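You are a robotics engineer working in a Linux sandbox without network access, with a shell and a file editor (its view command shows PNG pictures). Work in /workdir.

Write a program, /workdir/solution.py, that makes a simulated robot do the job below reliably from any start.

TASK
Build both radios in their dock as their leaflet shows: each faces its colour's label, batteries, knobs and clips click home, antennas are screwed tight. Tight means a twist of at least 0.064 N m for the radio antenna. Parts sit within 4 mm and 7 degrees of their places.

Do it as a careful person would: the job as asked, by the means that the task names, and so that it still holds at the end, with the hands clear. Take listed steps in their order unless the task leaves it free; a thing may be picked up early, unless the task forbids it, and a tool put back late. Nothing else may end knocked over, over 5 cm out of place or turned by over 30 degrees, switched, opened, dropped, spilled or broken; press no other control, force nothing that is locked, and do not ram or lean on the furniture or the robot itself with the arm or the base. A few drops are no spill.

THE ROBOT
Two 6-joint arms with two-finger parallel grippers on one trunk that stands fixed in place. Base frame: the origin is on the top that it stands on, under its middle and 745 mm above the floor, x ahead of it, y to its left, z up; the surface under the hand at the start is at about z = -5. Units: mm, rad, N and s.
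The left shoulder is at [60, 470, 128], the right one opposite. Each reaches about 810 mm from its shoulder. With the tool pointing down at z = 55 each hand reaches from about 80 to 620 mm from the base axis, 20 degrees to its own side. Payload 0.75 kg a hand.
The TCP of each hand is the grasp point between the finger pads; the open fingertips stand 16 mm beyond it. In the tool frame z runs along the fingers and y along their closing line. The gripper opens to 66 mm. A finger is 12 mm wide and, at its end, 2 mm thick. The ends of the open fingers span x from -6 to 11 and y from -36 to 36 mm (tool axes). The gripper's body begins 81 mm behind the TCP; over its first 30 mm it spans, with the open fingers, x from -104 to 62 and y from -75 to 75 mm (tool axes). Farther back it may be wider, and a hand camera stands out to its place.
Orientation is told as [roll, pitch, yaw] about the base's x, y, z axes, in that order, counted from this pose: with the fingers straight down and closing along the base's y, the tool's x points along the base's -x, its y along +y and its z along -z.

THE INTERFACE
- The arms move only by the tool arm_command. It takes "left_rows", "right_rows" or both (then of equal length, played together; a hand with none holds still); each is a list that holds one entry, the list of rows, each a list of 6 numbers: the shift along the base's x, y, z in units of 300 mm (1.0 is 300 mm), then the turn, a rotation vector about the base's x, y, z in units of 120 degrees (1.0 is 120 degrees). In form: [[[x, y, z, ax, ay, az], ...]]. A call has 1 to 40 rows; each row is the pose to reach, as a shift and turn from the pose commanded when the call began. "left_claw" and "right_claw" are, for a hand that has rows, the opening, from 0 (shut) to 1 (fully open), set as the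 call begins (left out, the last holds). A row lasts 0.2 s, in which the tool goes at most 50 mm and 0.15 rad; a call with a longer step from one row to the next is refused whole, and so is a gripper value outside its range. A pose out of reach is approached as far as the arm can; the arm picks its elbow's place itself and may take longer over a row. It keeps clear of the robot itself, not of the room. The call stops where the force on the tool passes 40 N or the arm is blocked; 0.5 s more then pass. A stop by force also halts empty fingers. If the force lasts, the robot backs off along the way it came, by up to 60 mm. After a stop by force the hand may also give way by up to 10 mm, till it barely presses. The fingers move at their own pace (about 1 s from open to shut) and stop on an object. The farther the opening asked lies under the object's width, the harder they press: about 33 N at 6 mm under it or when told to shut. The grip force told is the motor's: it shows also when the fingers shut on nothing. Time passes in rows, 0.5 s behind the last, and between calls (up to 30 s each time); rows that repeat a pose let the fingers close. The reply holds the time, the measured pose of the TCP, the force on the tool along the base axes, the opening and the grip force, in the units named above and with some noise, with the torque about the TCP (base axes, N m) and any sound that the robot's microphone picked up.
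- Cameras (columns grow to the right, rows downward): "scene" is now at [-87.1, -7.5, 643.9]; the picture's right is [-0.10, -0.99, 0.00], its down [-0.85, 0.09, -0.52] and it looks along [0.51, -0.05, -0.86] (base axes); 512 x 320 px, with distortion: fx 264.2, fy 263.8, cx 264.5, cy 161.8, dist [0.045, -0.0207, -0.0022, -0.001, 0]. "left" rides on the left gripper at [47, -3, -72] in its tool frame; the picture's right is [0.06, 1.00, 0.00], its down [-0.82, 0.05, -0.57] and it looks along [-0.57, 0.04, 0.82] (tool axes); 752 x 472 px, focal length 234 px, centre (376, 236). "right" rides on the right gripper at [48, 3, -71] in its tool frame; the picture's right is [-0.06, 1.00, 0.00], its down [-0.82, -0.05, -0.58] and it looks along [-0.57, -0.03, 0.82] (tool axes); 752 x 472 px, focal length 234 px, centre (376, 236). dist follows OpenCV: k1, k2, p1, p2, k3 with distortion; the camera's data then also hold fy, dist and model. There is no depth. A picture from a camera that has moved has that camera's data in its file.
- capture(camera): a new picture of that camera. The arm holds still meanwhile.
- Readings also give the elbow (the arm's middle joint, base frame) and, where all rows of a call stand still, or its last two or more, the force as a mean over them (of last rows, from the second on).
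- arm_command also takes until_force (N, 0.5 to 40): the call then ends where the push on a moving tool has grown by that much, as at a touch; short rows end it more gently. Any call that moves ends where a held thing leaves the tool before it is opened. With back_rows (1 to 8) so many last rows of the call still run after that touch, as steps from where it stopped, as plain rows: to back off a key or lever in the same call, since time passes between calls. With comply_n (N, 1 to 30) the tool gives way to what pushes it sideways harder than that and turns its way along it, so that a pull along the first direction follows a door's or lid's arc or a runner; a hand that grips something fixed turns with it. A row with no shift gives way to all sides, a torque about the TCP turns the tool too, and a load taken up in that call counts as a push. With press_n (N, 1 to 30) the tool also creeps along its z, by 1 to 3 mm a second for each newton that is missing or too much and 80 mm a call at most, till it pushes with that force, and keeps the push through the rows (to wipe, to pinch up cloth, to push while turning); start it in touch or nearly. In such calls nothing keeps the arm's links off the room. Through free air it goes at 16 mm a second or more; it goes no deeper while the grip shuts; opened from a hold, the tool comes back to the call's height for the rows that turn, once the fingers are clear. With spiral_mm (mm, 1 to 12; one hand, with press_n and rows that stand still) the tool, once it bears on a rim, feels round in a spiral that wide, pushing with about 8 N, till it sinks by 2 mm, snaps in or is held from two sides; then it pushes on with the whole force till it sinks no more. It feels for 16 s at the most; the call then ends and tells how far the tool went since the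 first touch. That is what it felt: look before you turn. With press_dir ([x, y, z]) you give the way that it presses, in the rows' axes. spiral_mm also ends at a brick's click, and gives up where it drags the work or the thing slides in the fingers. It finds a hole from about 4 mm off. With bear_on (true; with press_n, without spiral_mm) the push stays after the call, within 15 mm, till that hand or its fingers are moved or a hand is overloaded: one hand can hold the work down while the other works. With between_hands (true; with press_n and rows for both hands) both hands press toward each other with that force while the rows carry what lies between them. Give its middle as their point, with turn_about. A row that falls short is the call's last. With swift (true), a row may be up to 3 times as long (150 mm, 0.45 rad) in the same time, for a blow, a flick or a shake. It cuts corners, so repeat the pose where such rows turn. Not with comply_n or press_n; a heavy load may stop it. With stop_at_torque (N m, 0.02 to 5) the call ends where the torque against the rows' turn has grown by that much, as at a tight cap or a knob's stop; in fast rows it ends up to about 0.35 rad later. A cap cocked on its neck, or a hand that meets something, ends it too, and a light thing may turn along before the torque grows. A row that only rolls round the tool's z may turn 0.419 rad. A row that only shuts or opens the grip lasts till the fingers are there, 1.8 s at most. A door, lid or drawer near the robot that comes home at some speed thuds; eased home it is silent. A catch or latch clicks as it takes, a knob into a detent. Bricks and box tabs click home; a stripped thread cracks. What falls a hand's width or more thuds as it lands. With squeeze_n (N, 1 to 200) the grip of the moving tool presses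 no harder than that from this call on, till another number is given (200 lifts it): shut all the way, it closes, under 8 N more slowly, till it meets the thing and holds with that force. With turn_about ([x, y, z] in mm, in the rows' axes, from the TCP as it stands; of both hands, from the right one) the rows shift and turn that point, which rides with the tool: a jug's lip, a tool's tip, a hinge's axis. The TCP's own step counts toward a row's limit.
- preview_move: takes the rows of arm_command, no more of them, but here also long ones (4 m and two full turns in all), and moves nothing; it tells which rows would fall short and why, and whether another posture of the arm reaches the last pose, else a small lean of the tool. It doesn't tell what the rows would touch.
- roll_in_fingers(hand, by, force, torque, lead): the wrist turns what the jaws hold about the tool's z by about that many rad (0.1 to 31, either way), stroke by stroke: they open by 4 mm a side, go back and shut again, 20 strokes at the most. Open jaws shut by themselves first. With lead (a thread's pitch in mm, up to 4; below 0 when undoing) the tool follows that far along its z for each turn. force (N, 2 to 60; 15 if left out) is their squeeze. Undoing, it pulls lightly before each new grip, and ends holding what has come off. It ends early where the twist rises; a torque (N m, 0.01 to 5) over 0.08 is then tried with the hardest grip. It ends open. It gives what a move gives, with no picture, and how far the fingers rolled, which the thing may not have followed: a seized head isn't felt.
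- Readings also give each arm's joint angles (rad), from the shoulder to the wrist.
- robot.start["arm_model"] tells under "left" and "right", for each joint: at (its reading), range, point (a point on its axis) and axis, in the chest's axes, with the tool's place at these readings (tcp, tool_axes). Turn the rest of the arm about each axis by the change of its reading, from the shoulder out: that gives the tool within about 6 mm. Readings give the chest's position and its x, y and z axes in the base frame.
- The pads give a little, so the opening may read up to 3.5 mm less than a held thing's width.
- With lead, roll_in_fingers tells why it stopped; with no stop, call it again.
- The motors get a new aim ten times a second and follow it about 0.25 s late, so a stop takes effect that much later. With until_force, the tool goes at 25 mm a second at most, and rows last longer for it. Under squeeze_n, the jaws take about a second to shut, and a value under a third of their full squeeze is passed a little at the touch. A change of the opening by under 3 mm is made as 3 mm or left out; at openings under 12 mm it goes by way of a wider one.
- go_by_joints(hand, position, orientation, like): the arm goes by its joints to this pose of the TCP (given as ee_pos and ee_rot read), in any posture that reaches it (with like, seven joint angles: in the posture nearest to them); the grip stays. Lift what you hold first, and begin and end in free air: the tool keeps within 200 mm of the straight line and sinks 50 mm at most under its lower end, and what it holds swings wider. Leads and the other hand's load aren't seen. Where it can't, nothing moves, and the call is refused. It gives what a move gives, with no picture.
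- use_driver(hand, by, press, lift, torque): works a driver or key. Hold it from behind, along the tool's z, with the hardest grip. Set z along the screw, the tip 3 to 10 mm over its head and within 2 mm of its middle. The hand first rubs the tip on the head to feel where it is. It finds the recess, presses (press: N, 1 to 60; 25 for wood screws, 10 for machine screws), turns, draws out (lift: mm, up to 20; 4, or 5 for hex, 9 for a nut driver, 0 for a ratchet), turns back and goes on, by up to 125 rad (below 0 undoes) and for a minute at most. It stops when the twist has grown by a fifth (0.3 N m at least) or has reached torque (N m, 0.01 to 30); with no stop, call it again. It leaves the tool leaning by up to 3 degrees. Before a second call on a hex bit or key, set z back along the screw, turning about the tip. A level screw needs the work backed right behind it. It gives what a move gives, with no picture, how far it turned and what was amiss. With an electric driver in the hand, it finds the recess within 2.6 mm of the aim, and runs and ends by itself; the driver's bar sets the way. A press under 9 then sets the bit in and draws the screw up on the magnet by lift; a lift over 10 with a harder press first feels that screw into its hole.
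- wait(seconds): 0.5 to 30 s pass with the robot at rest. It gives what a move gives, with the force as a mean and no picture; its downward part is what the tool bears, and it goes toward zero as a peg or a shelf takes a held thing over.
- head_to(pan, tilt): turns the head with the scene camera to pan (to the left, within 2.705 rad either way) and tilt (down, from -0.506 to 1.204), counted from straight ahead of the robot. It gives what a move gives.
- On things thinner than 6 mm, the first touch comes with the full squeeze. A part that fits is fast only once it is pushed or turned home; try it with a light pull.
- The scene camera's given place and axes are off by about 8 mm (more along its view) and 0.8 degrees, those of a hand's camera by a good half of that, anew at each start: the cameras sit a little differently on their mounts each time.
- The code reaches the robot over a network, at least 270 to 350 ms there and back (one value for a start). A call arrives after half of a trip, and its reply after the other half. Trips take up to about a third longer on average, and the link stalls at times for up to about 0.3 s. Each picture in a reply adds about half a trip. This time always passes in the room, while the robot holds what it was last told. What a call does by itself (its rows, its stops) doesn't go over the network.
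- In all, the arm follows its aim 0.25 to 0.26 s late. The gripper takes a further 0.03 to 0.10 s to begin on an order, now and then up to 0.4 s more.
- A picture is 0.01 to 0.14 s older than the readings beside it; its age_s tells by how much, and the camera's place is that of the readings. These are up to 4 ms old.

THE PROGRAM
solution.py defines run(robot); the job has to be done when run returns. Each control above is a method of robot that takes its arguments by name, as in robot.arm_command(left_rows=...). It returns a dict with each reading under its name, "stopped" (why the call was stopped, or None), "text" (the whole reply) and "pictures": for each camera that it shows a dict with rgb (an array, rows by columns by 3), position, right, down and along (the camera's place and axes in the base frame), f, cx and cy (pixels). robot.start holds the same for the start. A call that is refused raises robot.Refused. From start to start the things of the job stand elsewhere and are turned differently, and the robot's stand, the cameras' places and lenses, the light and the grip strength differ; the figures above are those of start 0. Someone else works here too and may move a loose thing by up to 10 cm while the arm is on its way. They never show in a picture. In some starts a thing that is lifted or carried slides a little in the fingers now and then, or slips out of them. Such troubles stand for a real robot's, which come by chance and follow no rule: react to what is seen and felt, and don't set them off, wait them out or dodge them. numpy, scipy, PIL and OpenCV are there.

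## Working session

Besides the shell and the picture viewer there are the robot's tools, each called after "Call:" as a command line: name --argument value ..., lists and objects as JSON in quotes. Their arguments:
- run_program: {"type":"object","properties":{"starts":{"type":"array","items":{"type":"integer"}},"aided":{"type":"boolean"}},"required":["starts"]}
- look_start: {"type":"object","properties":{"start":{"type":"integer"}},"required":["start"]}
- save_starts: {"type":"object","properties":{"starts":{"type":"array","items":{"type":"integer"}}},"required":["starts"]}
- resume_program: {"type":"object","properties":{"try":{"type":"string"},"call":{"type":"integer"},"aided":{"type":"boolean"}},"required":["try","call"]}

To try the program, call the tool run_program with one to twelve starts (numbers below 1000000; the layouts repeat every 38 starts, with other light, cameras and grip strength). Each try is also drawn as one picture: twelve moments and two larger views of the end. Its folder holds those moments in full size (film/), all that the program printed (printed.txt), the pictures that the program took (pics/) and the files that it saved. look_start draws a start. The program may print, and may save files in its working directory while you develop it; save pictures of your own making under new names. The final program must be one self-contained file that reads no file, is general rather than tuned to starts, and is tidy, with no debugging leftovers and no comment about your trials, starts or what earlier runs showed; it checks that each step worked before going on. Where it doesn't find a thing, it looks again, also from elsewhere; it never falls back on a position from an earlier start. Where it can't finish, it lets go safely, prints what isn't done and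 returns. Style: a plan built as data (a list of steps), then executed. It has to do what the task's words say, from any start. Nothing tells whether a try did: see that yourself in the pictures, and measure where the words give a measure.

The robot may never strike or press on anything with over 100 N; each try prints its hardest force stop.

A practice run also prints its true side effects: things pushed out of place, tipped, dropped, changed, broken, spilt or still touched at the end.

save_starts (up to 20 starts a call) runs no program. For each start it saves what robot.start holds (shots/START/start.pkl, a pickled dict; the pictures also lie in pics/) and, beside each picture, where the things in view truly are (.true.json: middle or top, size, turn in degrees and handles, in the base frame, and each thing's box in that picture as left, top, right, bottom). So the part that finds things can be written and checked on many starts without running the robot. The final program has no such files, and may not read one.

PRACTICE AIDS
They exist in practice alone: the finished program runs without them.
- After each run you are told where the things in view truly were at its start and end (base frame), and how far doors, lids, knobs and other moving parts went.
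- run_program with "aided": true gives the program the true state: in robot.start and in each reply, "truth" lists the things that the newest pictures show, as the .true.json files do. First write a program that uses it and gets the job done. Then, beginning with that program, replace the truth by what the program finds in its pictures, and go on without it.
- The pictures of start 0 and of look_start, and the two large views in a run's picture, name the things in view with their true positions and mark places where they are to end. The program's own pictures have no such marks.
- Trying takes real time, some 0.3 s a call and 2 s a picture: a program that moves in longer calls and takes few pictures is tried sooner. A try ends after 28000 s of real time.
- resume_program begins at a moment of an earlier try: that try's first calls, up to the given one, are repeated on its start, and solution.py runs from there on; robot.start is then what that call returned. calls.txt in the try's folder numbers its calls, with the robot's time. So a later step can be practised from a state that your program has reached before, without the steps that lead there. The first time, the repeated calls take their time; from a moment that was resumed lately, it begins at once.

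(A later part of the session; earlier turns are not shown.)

```bash
cd /workdir && cat src/f_finding.py
```

```text
# ---------------------------------------------------------------- finding things in pictures

def ink_masks(view):
    """Which pixels show each ink, judged against the colour of the bright ground."""
    red, green, blue = np.moveaxis(cv2.GaussianBlur(view.rgb, (0, 0), .6) / view.white, 2, 0)
    masks = {YELLOW: (np.minimum(red, green * 1.15) - blue > .1 + .25 * red) & (green > .62 * red) & (green < 1.05 * red),
             BLUE: (blue - red > .09 + .3 * blue) & (blue > 1.12 * green),
             RED: (red - np.maximum(green, blue) > .07 + .3 * red) & (green - blue < .17 * red)}
    masks[DARK] = (np.maximum(np.maximum(red, green), blue) < .5) & ~(masks[YELLOW] | masks[BLUE] | masks[RED])
    return masks


def evidence(view, ink, known):
    """A picture that is 1 where the ink shows apart from the known things, 0 where it can't be told, else below 0."""
    masks = ink_masks(view)
    shown = masks[ink] & (view.blind == 0)
    unknown = view.blind | view.cover([thing for thing in known if thing is not BOARD and thing.shape is not LEAFLET], 2)
    if ink == DARK:
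        unknown |= view.cover([thing for thing in known if thing.shape is LEAFLET], 2) & shown
        shown &= unknown == 0
    elif ink != RED:
        unknown |= masks[DARK] & (cv2.dilate(shown.astype(np.uint8), np.ones((25, 25), np.uint8)) > 0)
    holes, _ = ndimage.label(~shown & (unknown == 0))
    small = np.bincount(holes.ravel()) < 2500
    unknown |= small[holes]
    shown |= small[holes] & ndimage.binary_fill_holes(shown)
    away = cv2.distanceTransform(((unknown == 0) & ~shown).astype(np.uint8), cv2.DIST_L2, 3)
    return shown - np.minimum(away, 6) / 3


def ground_under(points):
    """The height of the board or the table under these points."""
    return np.where((np.abs(points - BOARD.shape.middle) < BOARD.shape.high - BOARD.shape.middle)[..., :2].all(-1), 0, TABLE_Z)


def resting(shape, turns, spots):
    """The poses in which the shape, so turned, rests with its middle over these spots."""
    frames = pose((spots - turns @ shape.middle) * (1, 1, 0), turns)
    points = carry(frames, shape.points)
    return pose(Z * (ground_under(points) - points[..., 2]).max(-1, keepdims=True)) @ frames


def lattice(low, high, spacing):
    return np.stack(np.meshgrid(*[np.arange(a, b, spacing, np.float32) for a, b in zip(low, high)], indexing="ij"), -1)


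def agreement(clues, points):
    """How well the views agree (1 at best) that these points lie in the ink; a clue is a view and its evidence."""
    votes = np.zeros((2,) + points.shape[:-1], np.float32)
    for view, image in clues:
        vote = sample(image, view.project(points), True, 0)
        weight = np.minimum(1, (330 / length(points - view.eye)) ** 3)
        votes += weight * vote, weight * (vote != 0)
    return votes[0] / (votes[1] + .5)


def inked_patches(clues, area):
    """Groups of points of the ground, 3 mm apart, above which the ink shows; the largest first."""
    points = lattice(*area, 3)
    points[..., 2] = ground_under(points)
    filled = np.max([agreement(clues, points + Z * height) for height in (7, 16, 32)], 0) > .3
    labels, _ = ndimage.label(ndimage.binary_dilation(filled))
    sizes = np.bincount(labels[filled])
    return [points[filled & (labels == k)] for k in np.argsort(-sizes)[:14] if sizes[k] > 6]


def tilts_of(kind):
    """Turns, in degrees, by which a part may lie, and how unlikely each is."""
    if kind.round:
        return [(X * 0, 0), (X * 90, 0), (X * 60, .1)] + ([] if kind in KNOBS else [(X * 105, .1), (X * 30, .1)])
    return ([(X * tilt, 0) for tilt in {*kind.rests, 0, 90, 180}] + [(Y * 90, 0), (Y * -90, 0)]
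            + [(axis * tilt, .1) for axis in (X, Y) for tilt in (-140, -110, -70, -45, -20, 20, 40, 60, 110, 140)])


def rough_poses(kind, patch, clues, count):
    """Poses of a part's middle, resting on the patch, in which the part lies best within its ink."""
    shape, found = kind.shape, []
    low, high = patch.min(0) - shape.radius * np.array([1.6, 1.6, .1]), patch.max(0) + 1.8 * shape.radius
    spacing = max(shape.radius / 20, np.prod(high - low) ** (1 / 3) / 60)
    volume = np.pad(agreement(clues, lattice(low, high, spacing)), 1, constant_values=-2)
    points = .95 * (DICE.permutation(shape.points)[:80] - shape.middle)
    for (tilt, penalty), heading in itertools.product(tilts_of(kind), range(0, 360, 15)):
        if kind.round and heading >= (1 if tilt[0] == 0 else 180 if kind in KNOBS and tilt[0] == 90 else 360):
            continue
        turn, spots = rot(Z * heading * DEG) @ rot(tilt * DEG), DICE.choice(patch, 50)
        for scatter in (.3, .12, .04):
            spots = spots + DICE.normal(size=(50, 3)) * (1, 1, 0) * scatter * shape.radius
            placed = spots[:, None] + points @ turn.T
            placed[..., 2] += (ground_under(placed) - placed[..., 2]).max(1, keepdims=True) + 1
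            cells = np.clip(((placed - low) / spacing + 1.5).astype(int), 0, np.array(volume.shape) - 1)
            merits = volume[cells[..., 0], cells[..., 1], cells[..., 2]].mean(1)
            spots = spots[merits.argmax()]
            if merits.max() < -.6:
                break
        found.append((merits.max() - penalty, turn, spots))
    found.sort(key=lambda one: -one[0])
    chosen = []
    for merit, turn, spot in found:
        frame = resting(shape, turn, spot) @ pose(shape.middle)
        if merit < max(-.1, found[0][0] - .6) or len(chosen) == count:
            break
        if all(length(change(frame, other)[3:]) > 32 * DEG for other in chosen):
            chosen.append(frame)
    return chosen


def sharpened(kind, middle, views, things):
    """Shifts a rough pose of a part's middle to where its outline shows best. Returns how well, and the part."""
    part = Part(kind, middle @ pose(-kind.shape.middle), views)
    marks = []
    for view in views:
        points, out, inks, weight = view.outline(part, things)
        if len(points) > 5:
            chosen = DICE.choice(len(points), 50, p=weight / weight.sum())
            marks.append((view, carry(inv(middle), points[chosen]), out[chosen], inks[chosen], weight.sum()))

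    def merit(frames, blur):
        total = sum(size * view.contrast(view.project(carry(frames, points)), out, inks, blur).mean(-1)
                    for view, points, out, inks, size in marks)
        return total / sum(mark[-1] for mark in marks)

    if not marks:
        return 0, part
    if kind in KNOBS:
        grid = pose(lattice((-12, -12, 0), (13, 13, 1), 1.5).reshape(-1, 3)) @ middle
        middle = hunt(grid[merit(grid, 1.5).argmax()], doubt(1, (3, 3, 7)), merit, (1, 1), 100)
    else:
        middle = hunt(middle, doubt(kind.shape.radius * np.array([.1, .1, .07]), 7), merit, (6, 6, 4, 4, 2, 2), 160)
    part.pose = middle @ pose(-kind.shape.middle)
    return merit(middle, 1), part


def clearness(part, views, things):
    """The contrast along the part's outline, summed over the views, and how much outline there is."""
    total = np.zeros(2)
    for view in views:
        points, out, inks, weight = view.outline(part, things)
        if len(points):
            total += weight @ view.contrast(view.project(points), out, inks, 1.5), weight.sum()
    return total


def hole_on_top(knob):
    """Whether the views show the knob's dark hole at the end that is taken for its top; negative if at the other."""
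    ring, vote = rot(Z * np.linspace(0, 2 * np.pi, 16, False)[:, None]) @ X, 0.0
    for view, (s, height) in itertools.product(knob.views, ((-1, 0), (1, knob.shape.high[2]))):
        inner, outer = (carry(knob.pose, ring * radius + Z * height) for radius in (1.5, 5.6))
        ray = view.eye - inner.mean(0)
        facing = s * unit(ray) @ knob.pose[:3, 2]
        if facing > .25 and view.shows(outer).all():
            inside, around = (np.median(sample(view.rgb, view.project(points)).max(1)) + 5.0 for points in (inner, outer))
            vote += s * np.clip(.82 - inside / around, -.18, .18) * (facing * 300 / length(ray)) ** 2
    return vote


def peaks(values, width, count):
    """The indices of the highest local maxima, highest first."""
    places = np.argwhere(values == ndimage.maximum_filter(values, width))
    return places[np.argsort(-values[tuple(places.T)])[:count]]


def find_dock(view):
    """The pose of the robot's base in the dock's frame, from a view whose pose is in the base frame; or None."""
    in_base, light = view.pose, view.rgb.mean(2)
    darker = cv2.GaussianBlur(light, (0, 0), view.f / 10) - cv2.GaussianBlur(light, (0, 0), view.f / 16)
    spots = [spot for spot in view.on_level(peaks(darker, 31, 12)[:, ::-1], 30) if spot[0] > 100 and length(spot) < 600]
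    best = 0, in_base
    for heading, spot in itertools.product(sorted(range(-180, 180, 15), key=abs), spots[:3]):
        view.pose = inv(pose(spot * (1, 1, 0), rot(Z * (heading - 90) * DEG))) @ in_base
        lever = np.eye(6)
        lever[:3, 3:] = np.cross(view.eye, np.eye(3))
        share = locate_camera(view, lever @ doubt((14, 10, 10), (1, 1, 6)) @ lever.T)
        best = max(best, (share, view.pose), key=lambda found: found[0])
        if share > .8:
            break
    share, view.pose = best
    turn = rot(Z * change(in_base, view.pose)[5])
    return pose(view.eye - turn @ in_base[:3, 3], turn) if share > .6 else None


def place_leaflet(leaflet, views):
    """Moves a leaflet to where the views show its bright margin against something darker."""
    views = sorted(views, key=lambda view: -view.shows(carry(leaflet.pose, LEAFLET.points)).sum())[:10]
    lights = [np.where(view.blind, np.nan, view.tone).astype(np.float32) for view in views]
    border = np.array([np.linspace(a, b, 24) for a, b in zip(SHEET, np.roll(SHEET, 1, 0))])
    inward = unit(SHEET.mean(0) - border.mean(1))[:, None]
    strips = np.array([border + inward * by for by in (2, 7, -3, -8)])
    for edges, *ranges in (([0, 1, 2, 3], (-30, 30), range(-30, 121, 3), range(-15, 16)),
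                           ([1, 3], range(-160, 161, 2), range(-8, 9, 4), (-1, 0, 1)),
                           ([0, 1, 2, 3], range(-4, 5, 2), range(-10, 11, 2), np.arange(-2, 2.1, .5))):
        frames = leaflet.pose @ [pose((x, y, 0), rot(Z * turn * DEG)) for x, y, turn in itertools.product(*ranges)]
        points, merits = carry(frames, strips[:, edges].reshape(-1, 3)), np.zeros(len(frames))
        for view, light in zip(views, lights):
            tones = sample(light, view.project(points), True, np.nan).reshape(len(frames), 4, -1)
            merits += np.nansum(np.clip(tones[:, :2].min(1) - tones[:, 2:].max(1), -.03, .1), 1)
        leaflet.pose = frames[merits.argmax()]


def faint_spots(views, known, area):
    """Places on the ground where the views, laid over each other, show something of a knob's size."""
    points = lattice(*area, 1.5)[:, :, 0]
    points[..., 2] = ground_under(points) + 8
    total = np.zeros((2,) + points.shape[:2], np.float32)
    for view in views:
        pixels = view.project(points)
        hidden = view.blind | view.cover([BOARD_RIM] + [thing for thing in known if thing is not BOARD], 2)
        hidden |= view.cover([thing for thing in known if thing.shape in (TRUNK, ARM_BASE)], 7)
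        free, tone = 1 - sample(hidden, pixels, False, 1).astype(np.float32), sample(view.tone, pixels)
        fine, coarse = (cv2.GaussianBlur(tone * free, (0, 0), blur) / (cv2.GaussianBlur(free, (0, 0), blur) + 1e-6) for blur in (.8, 2))
        weight = free * np.minimum(3, (280 / length(points - view.eye)) ** 4)
        total += weight * np.tanh(25 * (fine - coarse)), weight
    unrest = cv2.blur(np.abs(total[0]) / (total[1] + .7), (13, 13))
    return [points[i, j] for i, j in peaks(cv2.GaussianBlur(unrest, (0, 0), 2), 17, int(np.sqrt(unrest.size) / 30) + 1)]
```

```bash
cd /workdir && cat src/g_bench.py
```

```text
# ---------------------------------------------------------------- what the robot knows

TABLE_AREA = (-560, -320, 0), (560, 290, 1)
HOLDERS = {ANTENNAS: [pose((s * 345, 70, 0)) for s in SIDES]}


def around(spot, reach):
    return (spot[0] - reach, spot[1] - reach, 0), (spot[0] + reach, spot[1] + reach, 1)


class Bench:
    """The arms, the things on the table and the pictures taken of them."""

    def __init__(self, robot, needed=()):
        self.robot, self.arms = robot, [Arm(robot, side) for side in SIDES]
        self.leaflets = [Thing(LEAFLET, pose((side * 240, 250, TABLE_Z))) for side in SIDES]
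        self.scenery, self.parts, self.views = FIXTURES + self.leaflets, [], []
        self.radios, self.needed, self.last_seen = {}, list(needed), {}

    def other(self, arm):
        return self.arms[arm.side < 0]

    def things(self, *apart):
        return [thing for thing in self.scenery + self.parts if thing not in apart]

    def obstacles(self, arm, *apart):
        return self.things(arm.load, *apart) + arm_as_things(self.other(arm))

    def seat(self, step):
        return self.radios.get(step.side, DOCK).pose @ pose(step.seat)

    def forget(self, part):
        self.parts.remove(part)
        self.last_seen[part.kind], self.views = part.middle, []

    def confirm(self, part, view):
        """Brings a part's pose up to date by a new view; a part that is not there any more is forgotten."""
        part.views = part.views[:4] + [view]
        self.refit(part, part.views, pose(part.middle), doubt((2, 2, .3), (.7, .7, 4)))
        (contrast, amount), share = clearness(part, [view], self.things()), self.share(part, [view])
        debug_view(self, view, part, share)  # DEBUG
        trace("  confirm", float(contrast / (amount + .01)), float(amount), float(hole_on_top(part)) if part.kind in KNOBS else "")  # DEBUG
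        if amount > 8 and (share < .4 or contrast < (.55 if part.kind is GREY_KNOBS else .35) * amount):
            self.forget(part)
            raise Setback("the %s is not where it was" % part.kind.name)
        if part.kind in KNOBS and hole_on_top(part) > .05:
            part.flip(X)
            raise Setback("the %s lies the other way round" % part.kind.name)

    def is_free(self, part, frame):
        points = carry(frame, part.shape.points)
        return all(other.distance(points).min() > 2 for other in self.parts if other is not part)

    def travel(self, arm, goal, gap=None):
        balls = hand_balls(max(arm.gap, gap or 0), arm.load and arm.load.shape, arm.grasp)
        way = find_way(arm, goal, balls, self.obstacles(arm))
        if way is None:
            raise Setback("no free way for the %s arm" % arm.name)
        reply = arm.follow(arm.paced(way), gap, dwell=2)
        if reply["stopped"]:
            raise Setback("the %s arm was stopped on its way: %s" % (arm.name, reply["stopped"]))

    def make_room(self, arm):
        other = self.other(arm)
        if np.abs(other.joints - other.rest).max() > .1:
            self.travel(other, other.rest)

    def reach(self, arm, tool, gap=None):
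        self.make_room(arm)
        self.travel(arm, np.clip(arm.model.joints(arm.eased(tool)), LOWEST - .05, HIGHEST + .05), gap)

    def find_bearings(self):
        for arm in self.arms:
            arm.follow(arm.paced([arm.rest]), OPEN)
        picture = self.robot.capture(camera="scene")["pictures"]["scene"]
        view = View(picture, camera_pose(picture))
        base = find_dock(view)
        self.scenery.append(Thing(TRUNK, base))
        for arm in self.arms:
            arm.model = Calibration(base @ arm.shoulder, arm.mount)
            arm.base = Thing(ARM_BASE, arm.model.shoulder())
            self.scenery.append(arm.base)
        self.scene = view  # DEBUG

    def look(self, arm):
        view = arm.capture()
        if arm.load:
            arm.load.pose = arm.tool @ inv(arm.grasp)
        view.share = locate_camera(view, arm.model.camera_doubt(arm.joints), self.parts)
        if view.share > .5:
            arm.model.add(arm.joints, view.pose, fixture_pull(view, self.parts, 2))
            arm.base.pose = arm.model.shoulder()
        self.views.append(view)
        return view

    def refit(self, part, views, pivot, spread, reach=12):
        """Lays a part on the views' edges, so many pixels off at most; its spread is about the pivot pose.

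        Returns the share of its outline that fits.
        """
        before, things = part.pose, self.things()
        attached, axes = inv(pivot) @ before, np.kron(np.eye(2), pivot[:3, :3])
        spread, outlines = axes @ spread @ axes.T, [view.outline(part, things) for view in views]
        ballots = [view.ballot(outline, pivot[:3, 3], reach) for view, outline in zip(views, outlines) if len(outline[0])]

        def merit(frames, slack):
            steps = change(pivot, frames)
            return sum(count(steps, slack) for count in ballots) - .5 * (steps @ np.linalg.inv(spread) * steps).sum(1)

        def pull(frame, reach):
            part.pose = frame @ attached
            return sum(view.pull(view.outline(part, things), frame[:3, 3], reach) for view in views)

        start = hunt(pivot, 2 * spread, merit, (4, 3, 3, 2, 2))
        part.pose = settle(start, pull, (4, 3, 2, 2), spread, pivot) @ attached
        if part.kind.round:
            part.pose = pose(part.pose[:3, 3], rot(swing(before[:3, 2], part.pose[:3, 2])) @ before[:3, :3])
        return self.share(part, views)

    def share(self, part, views):
        return share_of(sum(view.support(view.outline(part, self.things())) for view in views))

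    def identify(self, kind, middles, views):
        """The part that these rough poses of its middle lead to, and how clearly the views show it (0 to 1)."""
        things = self.things()
        guesses = sorted((sharpened(kind, middle, views[:5], things) for middle in middles), key=lambda guess: -guess[0])
        parts = [part for merit, part in guesses[:3] if merit > .1]
        if not parts:
            return 0, None
        if not kind.round:
            parts += [Part(kind, parts[0].pose, views).flip(axis) for axis in (X, Y, Z)]
        for part in parts:
            self.refit(part, views, pose(part.middle), doubt(2, 1.5 if kind in KNOBS else 5), 8)
        part = max(parts, key=lambda part: clearness(part, views, things) @ (1, -.4))
        contrast, amount = clearness(part, views, things)
        return contrast / (amount + part.shape.radius / 2), part

    def missing(self):
        wanted = Counter(self.needed)
        wanted.subtract(part.kind for part in self.loose())
        return [kind for kind, count in wanted.items() if count > 0]

    def loose(self):
        return [part for part in self.parts if part not in self.radios.values()]

    def has_room(self, part):
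        points = carry(part.pose, part.shape.points)
        return (all(np.mean(thing.distance(points) < -2) < .2 for thing in self.things(part))
                and all(part.distance(other.middle) > 0 < other.distance(part.middle) for other in self.parts if other is not part))

    def find_by_ink(self, ink, area):
        """Guesses, each a score and a part, at the missing parts of this ink."""
        clues = [(view, evidence(view, ink, self.things())) for view in self.views]
        for patch in inked_patches(clues, area):
            def worth(clue):
                told = sample(clue[1], clue[0].project(patch + 15 * Z), True, 0) != 0
                return told.mean() / length(clue[0].eye - patch.mean(0)) ** 2

            near, guesses = sorted(clues, key=worth, reverse=True)[:8], [(0, None)]
            for kind in self.missing():
                if kind.ink == ink and 9 * len(patch) > kind.footprint / 3 and guesses[-1][0] < .7:
                    middles = [holder @ pose(kind.shape.middle) for holder in HOLDERS.get(kind, []) * 2
                               if length(patch - holder[:3, 3]).min() < 15]
                    guesses.append(self.identify(kind, middles + rough_poses(kind, patch, near, 10), [view for view, _ in near[:6]]))
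            yield max(guesses, key=lambda guess: guess[0])

    def find_grey(self, area):
        """Guesses at the grey knobs, which hardly differ from the ground."""
        turns = [rot(Z * heading * DEG) @ rot(X * 90 * DEG) for heading in range(0, 180, 20)] + [np.eye(3)]
        for spot in faint_spots(self.views, self.things(), area):
            near = [view for view in sorted(self.views, key=lambda view: length(view.eye - spot))
                    if view.shows(spot) and in_sight(view.eye, spot, self.things())][:6]
            middles = resting(GREY_KNOB, np.array(turns), spot) @ pose(GREY_KNOB.middle)
            if BOARD_RIM.distance(spot * (1, 1, 0)) < 15:
                middles = [*middles, *[pose(spot * (1, 1, 0) + Z, rot(Z * heading * DEG) @ rot(X * tilt * DEG))
                                       for tilt in (55, 90) for heading in range(0, 360 if tilt < 90 else 180, 30)]]
            yield self.identify(GREY_KNOBS, middles, near)

    def detect(self, area):
        """Looks for the missing parts in the views at hand; clear finds are taken first, as they may hide others."""
        for ink, least in [*itertools.product((YELLOW, BLUE, RED, DARK), (.6, .45)), (GREY, .66)]:
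            if any(kind.ink == ink for kind in self.missing()):
                guesses = self.find_grey(area) if ink == GREY else self.find_by_ink(ink, area)
                for score, part in sorted(guesses, key=lambda guess: -guess[0]):
                    if part:  # DEBUG
                        part.score = score, self.share(part, part.views)  # DEBUG
                        debug_guess(self, part, score > least and part.kind in self.missing() and self.has_room(part))  # DEBUG
                    if score > least and part.kind in self.missing() and self.has_room(part):
                        self.parts.append(part.flip(X) if part.kind in KNOBS and hole_on_top(part) > 0 else part)
                        part.doubtful = (ink == GREY or score < .6 or self.share(part, part.views) < .84
                                         or (part.kind in KNOBS and hole_on_top(part) > -.2))

    def viewpoints(self, arm, points, lowest):
        """Free postures from which the hand's camera looks down on the points, and how well each shows each point."""
        low, high = points.min(0) - 120, points.max(0) + 120
        lean = rot(DICE.normal(size=(2000, 3)) * (.25, .25, 0))
        tools = pose(DICE.uniform((*low[:2], lowest), (*high[:2], 215), (2000, 3)),
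                     lean @ rot(Z * DICE.uniform(-np.pi, np.pi, (2000, 1))) @ DOWN)
        joints = arm.model.joints(tools[lean[:, 2, 2] > .87])
        joints = np.vstack([joints[within_limits(joints)], arm.rest])
        room = arm_room(arm, joints, hand_balls(OPEN), self.obstacles(arm), 35)
        joints = joints[room >= room.max()]
        probe = View(self.robot.start["pictures"][arm.name], arm.mount)
        probe.blind = probe.cover(fingers_at(np.eye(4), OPEN), 25)
        probe.blind[:30] = probe.blind[:, :60] = probe.blind[:, -60:] = 1
        cameras = arm.model.camera(joints)
        nearness = np.minimum(1, (lowest + 90) / length(points - cameras[:, None, :3, 3]))
        return joints, probe.shows(carry(arm.mount @ inv(cameras), points)) * nearness ** 3

    def tour(self, arm, joints, worth, count):
        """Looks from those of the postures that together show the most."""
        seen, views = np.zeros(worth.shape[1]), []
        for _ in range(count):
            novelty = np.min([length(joints - view.joints) for view in views] + [np.ones(len(joints))], 0)
            best = np.argmax(novelty * (worth / (.5 + seen) ** 2).sum(1))
            seen += worth[best]
            self.make_room(arm)
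            self.travel(arm, joints[best], OPEN)
            views.append(self.look(arm))
        return views

    def sweep(self, arm, area, count, lowest=190):
        return self.tour(arm, *self.viewpoints(arm, lattice(*area, 40).reshape(-1, 3), lowest), count)

    def inspect(self, part):
        """Looks at a doubtful part from close by and from several sides, and makes it out anew."""
        arm, spot, things = self.arms[int(part.middle[0] > 0)], part.middle, self.things(part)
        joints, worth = self.viewpoints(arm, spot[None], 85)
        best = np.argsort(-worth[:, 0])[:120]
        eyes = arm.model.camera(joints[best])[:, :3, 3]
        free = np.array([[in_sight(eye, spot, things)] for eye in eyes])
        facing = unit(eyes - spot) @ part.pose[:3, :3] * (.7, .7, 1.3)
        self.tour(arm, joints[best], worth[best] * free * np.maximum(np.c_[facing, -facing], 0) ** 2, 3)
        self.parts.remove(part)
        known = len(self.parts)
        self.views += [view for view in part.views if view not in self.views]
        self.detect(around(spot, part.shape.radius + 15))
        for found in self.parts[known:]:
            found.doubtful = False

    def get(self, kind, side):
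        """A loose part of this kind, if possible on this side; looks for one if none is known for sure."""
        searches = 0
        for _ in range(12):
            parts = [part for part in self.loose() if part.kind is kind]
            if parts:
                part = max(parts, key=lambda part: part.middle[0] * side)
                if not part.doubtful:
                    return part
                self.inspect(part)
            elif kind in self.last_seen:
                spot = self.last_seen.pop(kind)
                self.sweep(self.arms[int(spot[0] > 0)], around(spot, 121), 5, 150)
                self.detect(around(spot, 230))
            elif searches < 3:
                searches += 1
                self.views = []
                for arm in self.arms:
                    self.sweep(arm, around((arm.side * 260, -10), 261), 6 + 2 * searches, 170)
                self.detect(TABLE_AREA)
        raise Setback("no %s was found" % kind.name)

    def see_fingers(self, arm, views):
        """Calibrates the camera's mount by the fingers, which stand out in the mean of the views."""
        view = View(self.robot.start["pictures"][arm.name], arm.model.mount())
        view.rgb, fingers = np.mean([v.rgb for v in views], 0).astype(np.uint8), fingers_at(np.eye(4), OPEN)

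        def pull(mount, reach):
            view.pose = mount
            return view.pull(view.outlines(fingers), view.eye, reach) * np.r_[np.ones(6), -1]

        mount = settle(view.pose, pull, (14, 10, 7, 5, 3, 2, 2), arm.model.spread[12:, 12:] + doubt(.5, .2))
        arm.model.add_fingers(mount, pull(mount, 2))
        blind = view.cover(fingers, 4)
        for view in views:
            view.blind = blind

    def survey(self):
        for arm in self.arms:
            views = self.sweep(arm, around((0, 0), 61), 3) + self.sweep(arm, around((arm.side * 240, -10), 221), 7)
            self.see_fingers(arm, views)
        for leaflet in self.leaflets:
            place_leaflet(leaflet, self.views)
        self.detect(TABLE_AREA)
```

```bash
cd /workdir && cat src/h_planning.py src/i_skills.py src/j_job.py
```

```text
# ---------------------------------------------------------------- choosing grasps

STAND_OFF, LIFT = 50.0, 45.0
REGRASP_COST = 12.0
SPINS = spin(Z * np.arange(0, 360, 15)[:, None] * DEG)
SPOTS = [(x, y, 0) for x in range(-350, 351, 25) for y in range(-90, 111, 20)]
HOOKS = [pose((s * 325, -30, 7), rot(Z * turn)) @ pose(Y * 2) for s in SIDES for turn in (0, np.pi)]
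Move = namedtuple("Move", "cost arm grip start end last")


def backed(tool, by):
    return tool @ pose(-Z * by)


def lifted(tool, by):
    return pose(Z * by) @ tool


def likenesses(kind, frame):
    """The poses in which a part fills the same room as in this one; the first has a round part's x level."""
    if not kind.round:
        return frame[None]
    axis = frame[:3, 2]
    across = unit(np.cross(Z if abs(axis[2]) < .98 else Y, axis))
    return pose(frame[:3, 3], np.stack([across, np.cross(axis, across), axis], 1)) @ SPINS


def parking_poses(bench, part, count):
    """Free places where a part can be put down for a new grasp; the same ones are tried each time."""
    dice, shape, things = np.random.default_rng(count), part.shape, bench.things(part)
    between_arms = [(x, y, z) for x in range(-60, 61, 20) for y, z in ((-88, 0), (-165, TABLE_Z), (-200, TABLE_Z))]
    tilts = dice.choice(part.kind.rests[:1] * 2 + part.kind.rests, (8 * count, 1))
    turns = dice.choice(SPINS[:, :3, :3], 8 * count) @ rot(X * tilts * DEG)
    frames = resting(shape, turns, dice.choice(SPOTS + between_arms * 4, 8 * count))
    points = carry(frames, shape.points)
    on_board = BOARD.distance(points * (1, 1, 0) - 5 * Z)
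    level = (on_board < -3).all(1) | (on_board > 10).all(1)
    frames = frames[level & (room_for(points + Z * 12, 0, things, 11) >= 11)][:count]
    hooks = [hook for hook in HOOKS if part.kind is CLIPS and bench.is_free(part, hook)]
    return np.array([*frames, *hooks])


def access_costs(arm, tools, width, opening, things):
    """For each tool pose, how awkward it is to come open along the fingers and leave shut upward; inf if impossible."""
    costs = np.full(len(tools), np.inf)
    alive = np.flatnonzero(within_limits(arm.model.joints(tools))) if len(tools) else []
    if not len(alive):
        return costs
    tools = tools[alive]
    away = arm.eased(np.array([backed(tools, 20), backed(tools, STAND_OFF), lifted(tools, LIFT)]))
    joints = arm.model.joints(np.array([tools, *away]))
    room = np.where(within_limits(joints).all(0) & (np.abs(joints - joints[0]).max((0, 2)) < .8), 8.0, 0)
    for station, gap in ((0, opening), (0, width), (1, opening), (2, opening), (3, width)):
        free = room > 1
        if free.any():
            room[free] = np.minimum(room[free], arm_room(arm, joints[station, free], hand_balls(gap), things, 8))
    slack = np.maximum(np.minimum(joints - LOWEST, HIGHEST - joints).min((0, 2)), 0)
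    awkward = 5 / np.maximum(room - .7, .1) + .15 / (slack + .08) + (1 + tools[:, 2, 2]) * 2 + 1 / joints[0, :, 2] ** 2
    costs[alive] = np.where(room > 1, awkward, np.inf)
    return costs


def hold_costs(bench, part, frames, lean=78):
    """The cost of holding the part at each of these poses, with each arm, by each grip; the tool leans so far at most."""
    poses, widths, openings, own_costs = (np.array(column) for column in zip(*part.kind.grips))
    tools = frames[:, None] @ poses
    usable = (-tools[..., 2, 2] > np.cos(lean * DEG)) & (np.abs(tools[..., 2, 1]) < (.3 if part.kind.round else .75))
    costs = np.full((len(frames), 2, len(poses)), np.inf)
    for (k, arm), (width, opening) in itertools.product(enumerate(bench.arms), set(zip(widths, openings))):
        chosen = usable & (widths == width) & (openings == opening)
        costs[:, k][chosen] = access_costs(arm, tools[chosen], width, opening, bench.things(part))
    return costs + own_costs + 4 * np.abs(tools[:, None, :, 2, 1])


def next_move(bench, part, goal):
    """The first move of the best chain of grasps that ends with the part set straight down at the goal, or None."""
    starts, goals = likenesses(part.kind, part.pose), likenesses(part.kind, goal)
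    taking, finishing = hold_costs(bench, part, starts), 3 * hold_costs(bench, part, goals, 8)
    if not np.isfinite(taking).any():
        return None
    for count in (0, 120, 600):
        ends, leaving = goals, finishing
        if count:
            stops = parking_poses(bench, part, count)
            ends, stopping = np.concatenate([goals, stops]), hold_costs(bench, part, stops)
            for _ in range(4):
                onward = (stopping + leaving.min(0)).min((1, 2), keepdims=True)
                leaving = np.concatenate([finishing, stopping + onward + REGRASP_COST])
        totals = taking.min(0) + leaving.min(0)
        if np.isfinite(totals).any():
            a, g = np.unravel_index(totals.argmin(), totals.shape)
            start, end = taking[:, a, g].argmin(), leaving[:, a, g].argmin()
            return Move(totals[a, g], bench.arms[a], part.kind.grips[g], starts[start], ends[end], end < len(goals))
    return None


# ---------------------------------------------------------------- handling parts

def approach(bench, arm, part, grasp, gap):
    """Looks at a loose part from close by and brings the tool to that pose in its frame."""
    bench.reach(arm, backed(part.pose @ grasp, STAND_OFF), gap)
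    bench.confirm(part, bench.look(arm))
    tool = part.pose @ grasp
    near = arm.eased(backed(tool, 20))
    arm.slide(near)
    arm.trim(near, PINCH, 1.2, 3)
    arm.slide(tool, 7)
    arm.trim(tool, PINCH, 1.2)
    if length(carry(arm.tool, PINCH) - carry(tool, PINCH)) > 5:
        raise Setback("the fingers did not get to the " + part.kind.name)


def check_hold(arm, width):
    if not width - 4.5 < arm.gap < width + 2:
        raise Setback("the %s is not in the fingers" % arm.load.kind.name)


def take(bench, part, move):
    arm, grip, part.pose = move.arm, move.grip, move.start
    approach(bench, arm, part, grip.pose, grip.opening)
    arm.grip(0, squeeze_n=200)
    off = change(pose(PINCH), inv(arm.tool) @ part.pose @ grip.pose @ pose(PINCH)) * (1, 0, 1, .5, 1, 0)
    bench.views = []
    arm.load, arm.grasp = part, grip.pose @ pose(PINCH) @ inv(moved(pose(PINCH), off))
    trace("  gripped", arm.gap, off * [1, 1, 1, 57, 57, 57])  # DEBUG
    check_hold(arm, grip.width)
    arm.slide(lifted(arm.tool, 15), 8)
    arm.slide(arm.eased(lifted(arm.tool, LIFT - 15)))
    check_hold(arm, grip.width)


def see_load(bench, arm, host=None):
    """Measures how the load sits in the fingers and where its host stands. Returns what turns a true pose into a read one."""
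    view, part = bench.look(arm), arm.load
    tool = view.pose @ inv(arm.model.mount())
    down, spread, fits = unit(-tool[2, :3] * (1, 0, 1)), doubt((.6, .3, .6), (1, 4, 1)), []
    spread[:3, :3] += 9 * np.outer(down, down)
    for turned, slid in itertools.product((0, -6, 6, -14, 14), (0, 3, 6, 9, 12, 16, -4)):
        part.pose = tool @ pose(PINCH + down * slid, rot(Y * turned * DEG)) @ pose(-PINCH) @ inv(arm.grasp)
        share = bench.refit(part, [view], tool @ pose(PINCH), spread, 8)
        off = change(tool @ pose(PINCH), part.pose @ arm.grasp @ pose(PINCH))
        fits.append((share - .006 * length(off[:3]) - (length(off[3:]) / (25 * DEG)) ** 2, share, part.pose))
        if share > .92 or (len(fits) > 6 and max(fit[1] for fit in fits) > .8):
            break
    _, share, part.pose = max(fits, key=lambda fit: fit[0])
    debug_view(bench, view, part, share, change(pose(PINCH), inv(tool) @ part.pose @ arm.grasp @ pose(PINCH)))  # DEBUG
    arm.grasp = inv(part.pose) @ tool
    if host:
        host.views.append(view)
        share = bench.refit(host, host.views, host.pose, doubt((.5, .5, .1), (.3, .3, 1)))
        debug_view(bench, view, host, share)  # DEBUG
    return arm.tool @ inv(tool)


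def hover(bench, arm, frame, height):
    bench.reach(arm, lifted(frame, height) @ pose(Y * 8 * (arm.load.kind in (BATTERIES, CLIPS))) @ arm.grasp)


def let_go(arm, gap):
    arm.ease_off()
    if arm.load:
        arm.load.pose, arm.load.views = arm.tool @ inv(arm.grasp), []
    arm.load, tool = None, arm.tool
    arm.grip(gap)
    near, far = arm.eased(backed(tool, 20)), arm.eased(backed(tool, STAND_OFF))
    arm.follow(arm.paced([*arm.line(near), *arm.line(far, near)], 12))


def park(bench, part, move):
    """Puts the part down where it can be taken in a better way."""
    arm = move.arm
    hover(bench, arm, move.end, 35)
    tool = see_load(bench, arm) @ move.end @ arm.grasp
    arm.slide(lifted(tool, 10), 8)
    arm.trim(lifted(tool, 10), PINCH, 1.2, 3)
    for push in (2, 4, 6):
        if arm.tool[2, 3] > tool[2, 3] + 1.2:
            arm.slide(tool, 4, push=push)
    trace("  parked", change(tool, arm.tool) * [1, 1, 1, 57, 57, 57], arm.force)  # DEBUG
    let_go(arm, move.grip.opening)
    part.pose = move.end


def insert(bench, part, move, step):
    """Lowers the part through the mouth of its seat. Returns the tool's pose for the part at home."""
    arm, host = move.arm, bench.radios.get(step.side)
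    turn = inv(bench.seat(step)) @ move.end
    hover(bench, arm, move.end, step.mouth + 25)
    home = see_load(bench, arm, host) @ bench.seat(step) @ turn @ arm.grasp
    for attempt in range(14):
        aside = pose(rot(Z * 2.4 * attempt) @ X * .2 * max(attempt - 2, 0) + Y * step.back)
        arm.slide(aside @ lifted(home, step.mouth + 6), 8)
        if attempt % 3 == 0:
            home = see_load(bench, arm, host) @ bench.seat(step) @ turn @ arm.grasp
        arm.trim(aside @ lifted(home, step.mouth + 5), PINCH if part.kind is CLIPS else inv(arm.grasp)[:3, 3], .9, 3)
        for depth in (7, 9):
            arm.slide(aside @ lifted(home, step.mouth - depth), 4, push=0)
            trace("  entered", carry(arm.tool, PINCH) - carry(home, PINCH), arm.force)  # DEBUG
            check_hold(arm, move.grip.width)
            if arm.tool[2, 3] < home[2, 3] + step.mouth - 3 or "snap" in arm.heard:
                arm.slide(pose(-Y * step.back) @ home, 7, push=3)
                trace("  lowered", change(home, arm.tool) * [1, 1, 1, 57, 57, 57], arm.force)  # DEBUG
                return pose(-Y * step.back) @ home
        if host:
            host.views = []
    raise Setback("the %s does not go into its place" % part.kind.name)


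def set_down(bench, move, step, home):
    let_go(move.arm, move.grip.opening)


def click_home(bench, move, step, home):
    arm = move.arm
    for force, aside in ((12, 0), (20, 0), (28, 0), (30, -2 * Y), (30, 2 * X), (30, -2 * X), (33, 2 * Y)):
        if "snap" not in arm.heard:
            arm.follow([arm.model.joints(pose(aside * np.ones(3)) @ home)] * 4, push=force)
            trace("  pressed", force, arm.heard, change(home, arm.tool) * [1, 1, 1, 57, 57, 57], arm.force)  # DEBUG
    if "snap" not in arm.heard:
        raise Setback("the %s did not click home" % step.kind.name)
    let_go(arm, move.grip.opening)


def screw_tight(bench, move, step, home):
    arm, rolled = move.arm, 0
    arm.ease_off()
    arm.load.pose, arm.load = bench.seat(step), None
    span = 2.7 if arm.joints[4] < 1.75 else 2.0
    for stroke in range(12):
        arm.grip(28)
        arm.roll(-span - arm.joints[5], .35)
        top = bench.seat(step) @ pose(Z * 49)
        upright = pose(top[:3, 3], rot(swing(arm.tool[:3, 2], -top[:3, 2])) @ arm.tool[:3, :3])
        view = bench.look(arm)
        arm.trim(arm.model.camera(arm.joints) @ inv(view.pose) @ upright, Z * 12, .9)
        arm.grip(0, squeeze_n=22)
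        before = arm.joints[5]
        reply = arm.roll(2 * span, .25, stop_at_torque=.085)
        rolled += arm.joints[5] - before
        trace("  stroke", stroke, rolled, "twist %.3f" % arm.twist, reply["stopped"], arm.force, arm.tool[:3, 3] - top[:3, 3], arm.gap, arm.heard)  # DEBUG
        debug_truth(bench, arm, step)  # DEBUG
        if stroke >= 5:
            break
    let_go(arm, 40)


# ---------------------------------------------------------------- the job

# seat: in the radio's frame, or in the dock's for a body; mouth: how far above it the part begins to be guided
Step = namedtuple("Step", "kind side seat mouth back fasten")
PLAN = [Step(YELLOW_BODY, -1, (-50, 0, 20), 22, 0, set_down),
        Step(BLUE_BODY, 1, (50, 0, 20), 22, 0, set_down),
        *[Step(BATTERIES, side, (0, 10, 26), 59, 1, click_home) for side in SIDES],
        *[Step(GREY_KNOBS, side, (0, -9, 110), 8, 0, click_home) for side in SIDES],
        *[Step(RED_KNOBS, side, (19.3, -9, 110), 8, 0, click_home) for side in SIDES],
        *[Step(CLIPS, side, (0, 13, 49), 7, .5, click_home) for side in SIDES],
        *[Step(ANTENNAS, side, (-19.3, -9, 110), 9, 0, screw_tight) for side in SIDES]]


def check_seated(bench, arm, part, step):
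    """Looks whether the part sits in its place, and counts it as built in."""
    view, host = bench.look(arm), bench.radios.get(step.side)
    if host:
        bench.refit(host, [view], host.pose, doubt((1, 1, .2), (.5, .5, 1.5)))
    part.pose = bench.seat(step)
    share = bench.refit(part, [view], part.pose, doubt((1, 1, 1 if host else .1), 1))
    debug_view(bench, view, part, share)  # DEBUG
    (host or part).views = [view]
    bench.needed.remove(step.kind)
    if host:
        host.shape = host.shape.joined(part.shape, step.seat)
        bench.parts.remove(part)
    else:
        bench.radios[step.side] = part


def attempt(bench, step):
    part = bench.get(step.kind, step.side)
    for _ in range(6):
        move = next_move(bench, part, bench.seat(step))
        if move is None:
            raise Setback("there is no way to take the " + step.kind.name)
        trace("==", step.kind.name, step.side, move.arm.name, float(move.cost), "last" if move.last else move.end[:3, 3], move.end[:3, 2], "lean", [round(np.arccos(-.99999 * (f @ move.grip.pose)[2, 2]) / DEG) for f in (move.start, move.end)], move.grip[1:])  # DEBUG
        take(bench, part, move)
        if move.last:
            move.arm.heard = ""
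            step.fasten(bench, move, step, insert(bench, part, move, step))
            return check_seated(bench, move.arm, part, step)
        park(bench, part, move)
    raise Setback("the %s could not be turned the right way" % step.kind.name)


def recover(bench):
    """Frees the hands after a setback and takes them up out of the way."""
    for arm in bench.arms:
        if arm.load:
            part = arm.load
            let_go(arm, min(arm.gap + 14, OPEN))
            bench.forget(part)


def carry_out(bench, step):
    """Does one step, with new attempts after setbacks. Returns what went wrong at last, or None."""
    for _ in range(2):
        try:
            return attempt(bench, step)
        except (Setback, bench.robot.Refused) as setback:
            trouble = str(setback)
            trace("!!", trouble)  # DEBUG
            recover(bench)
    return trouble
```

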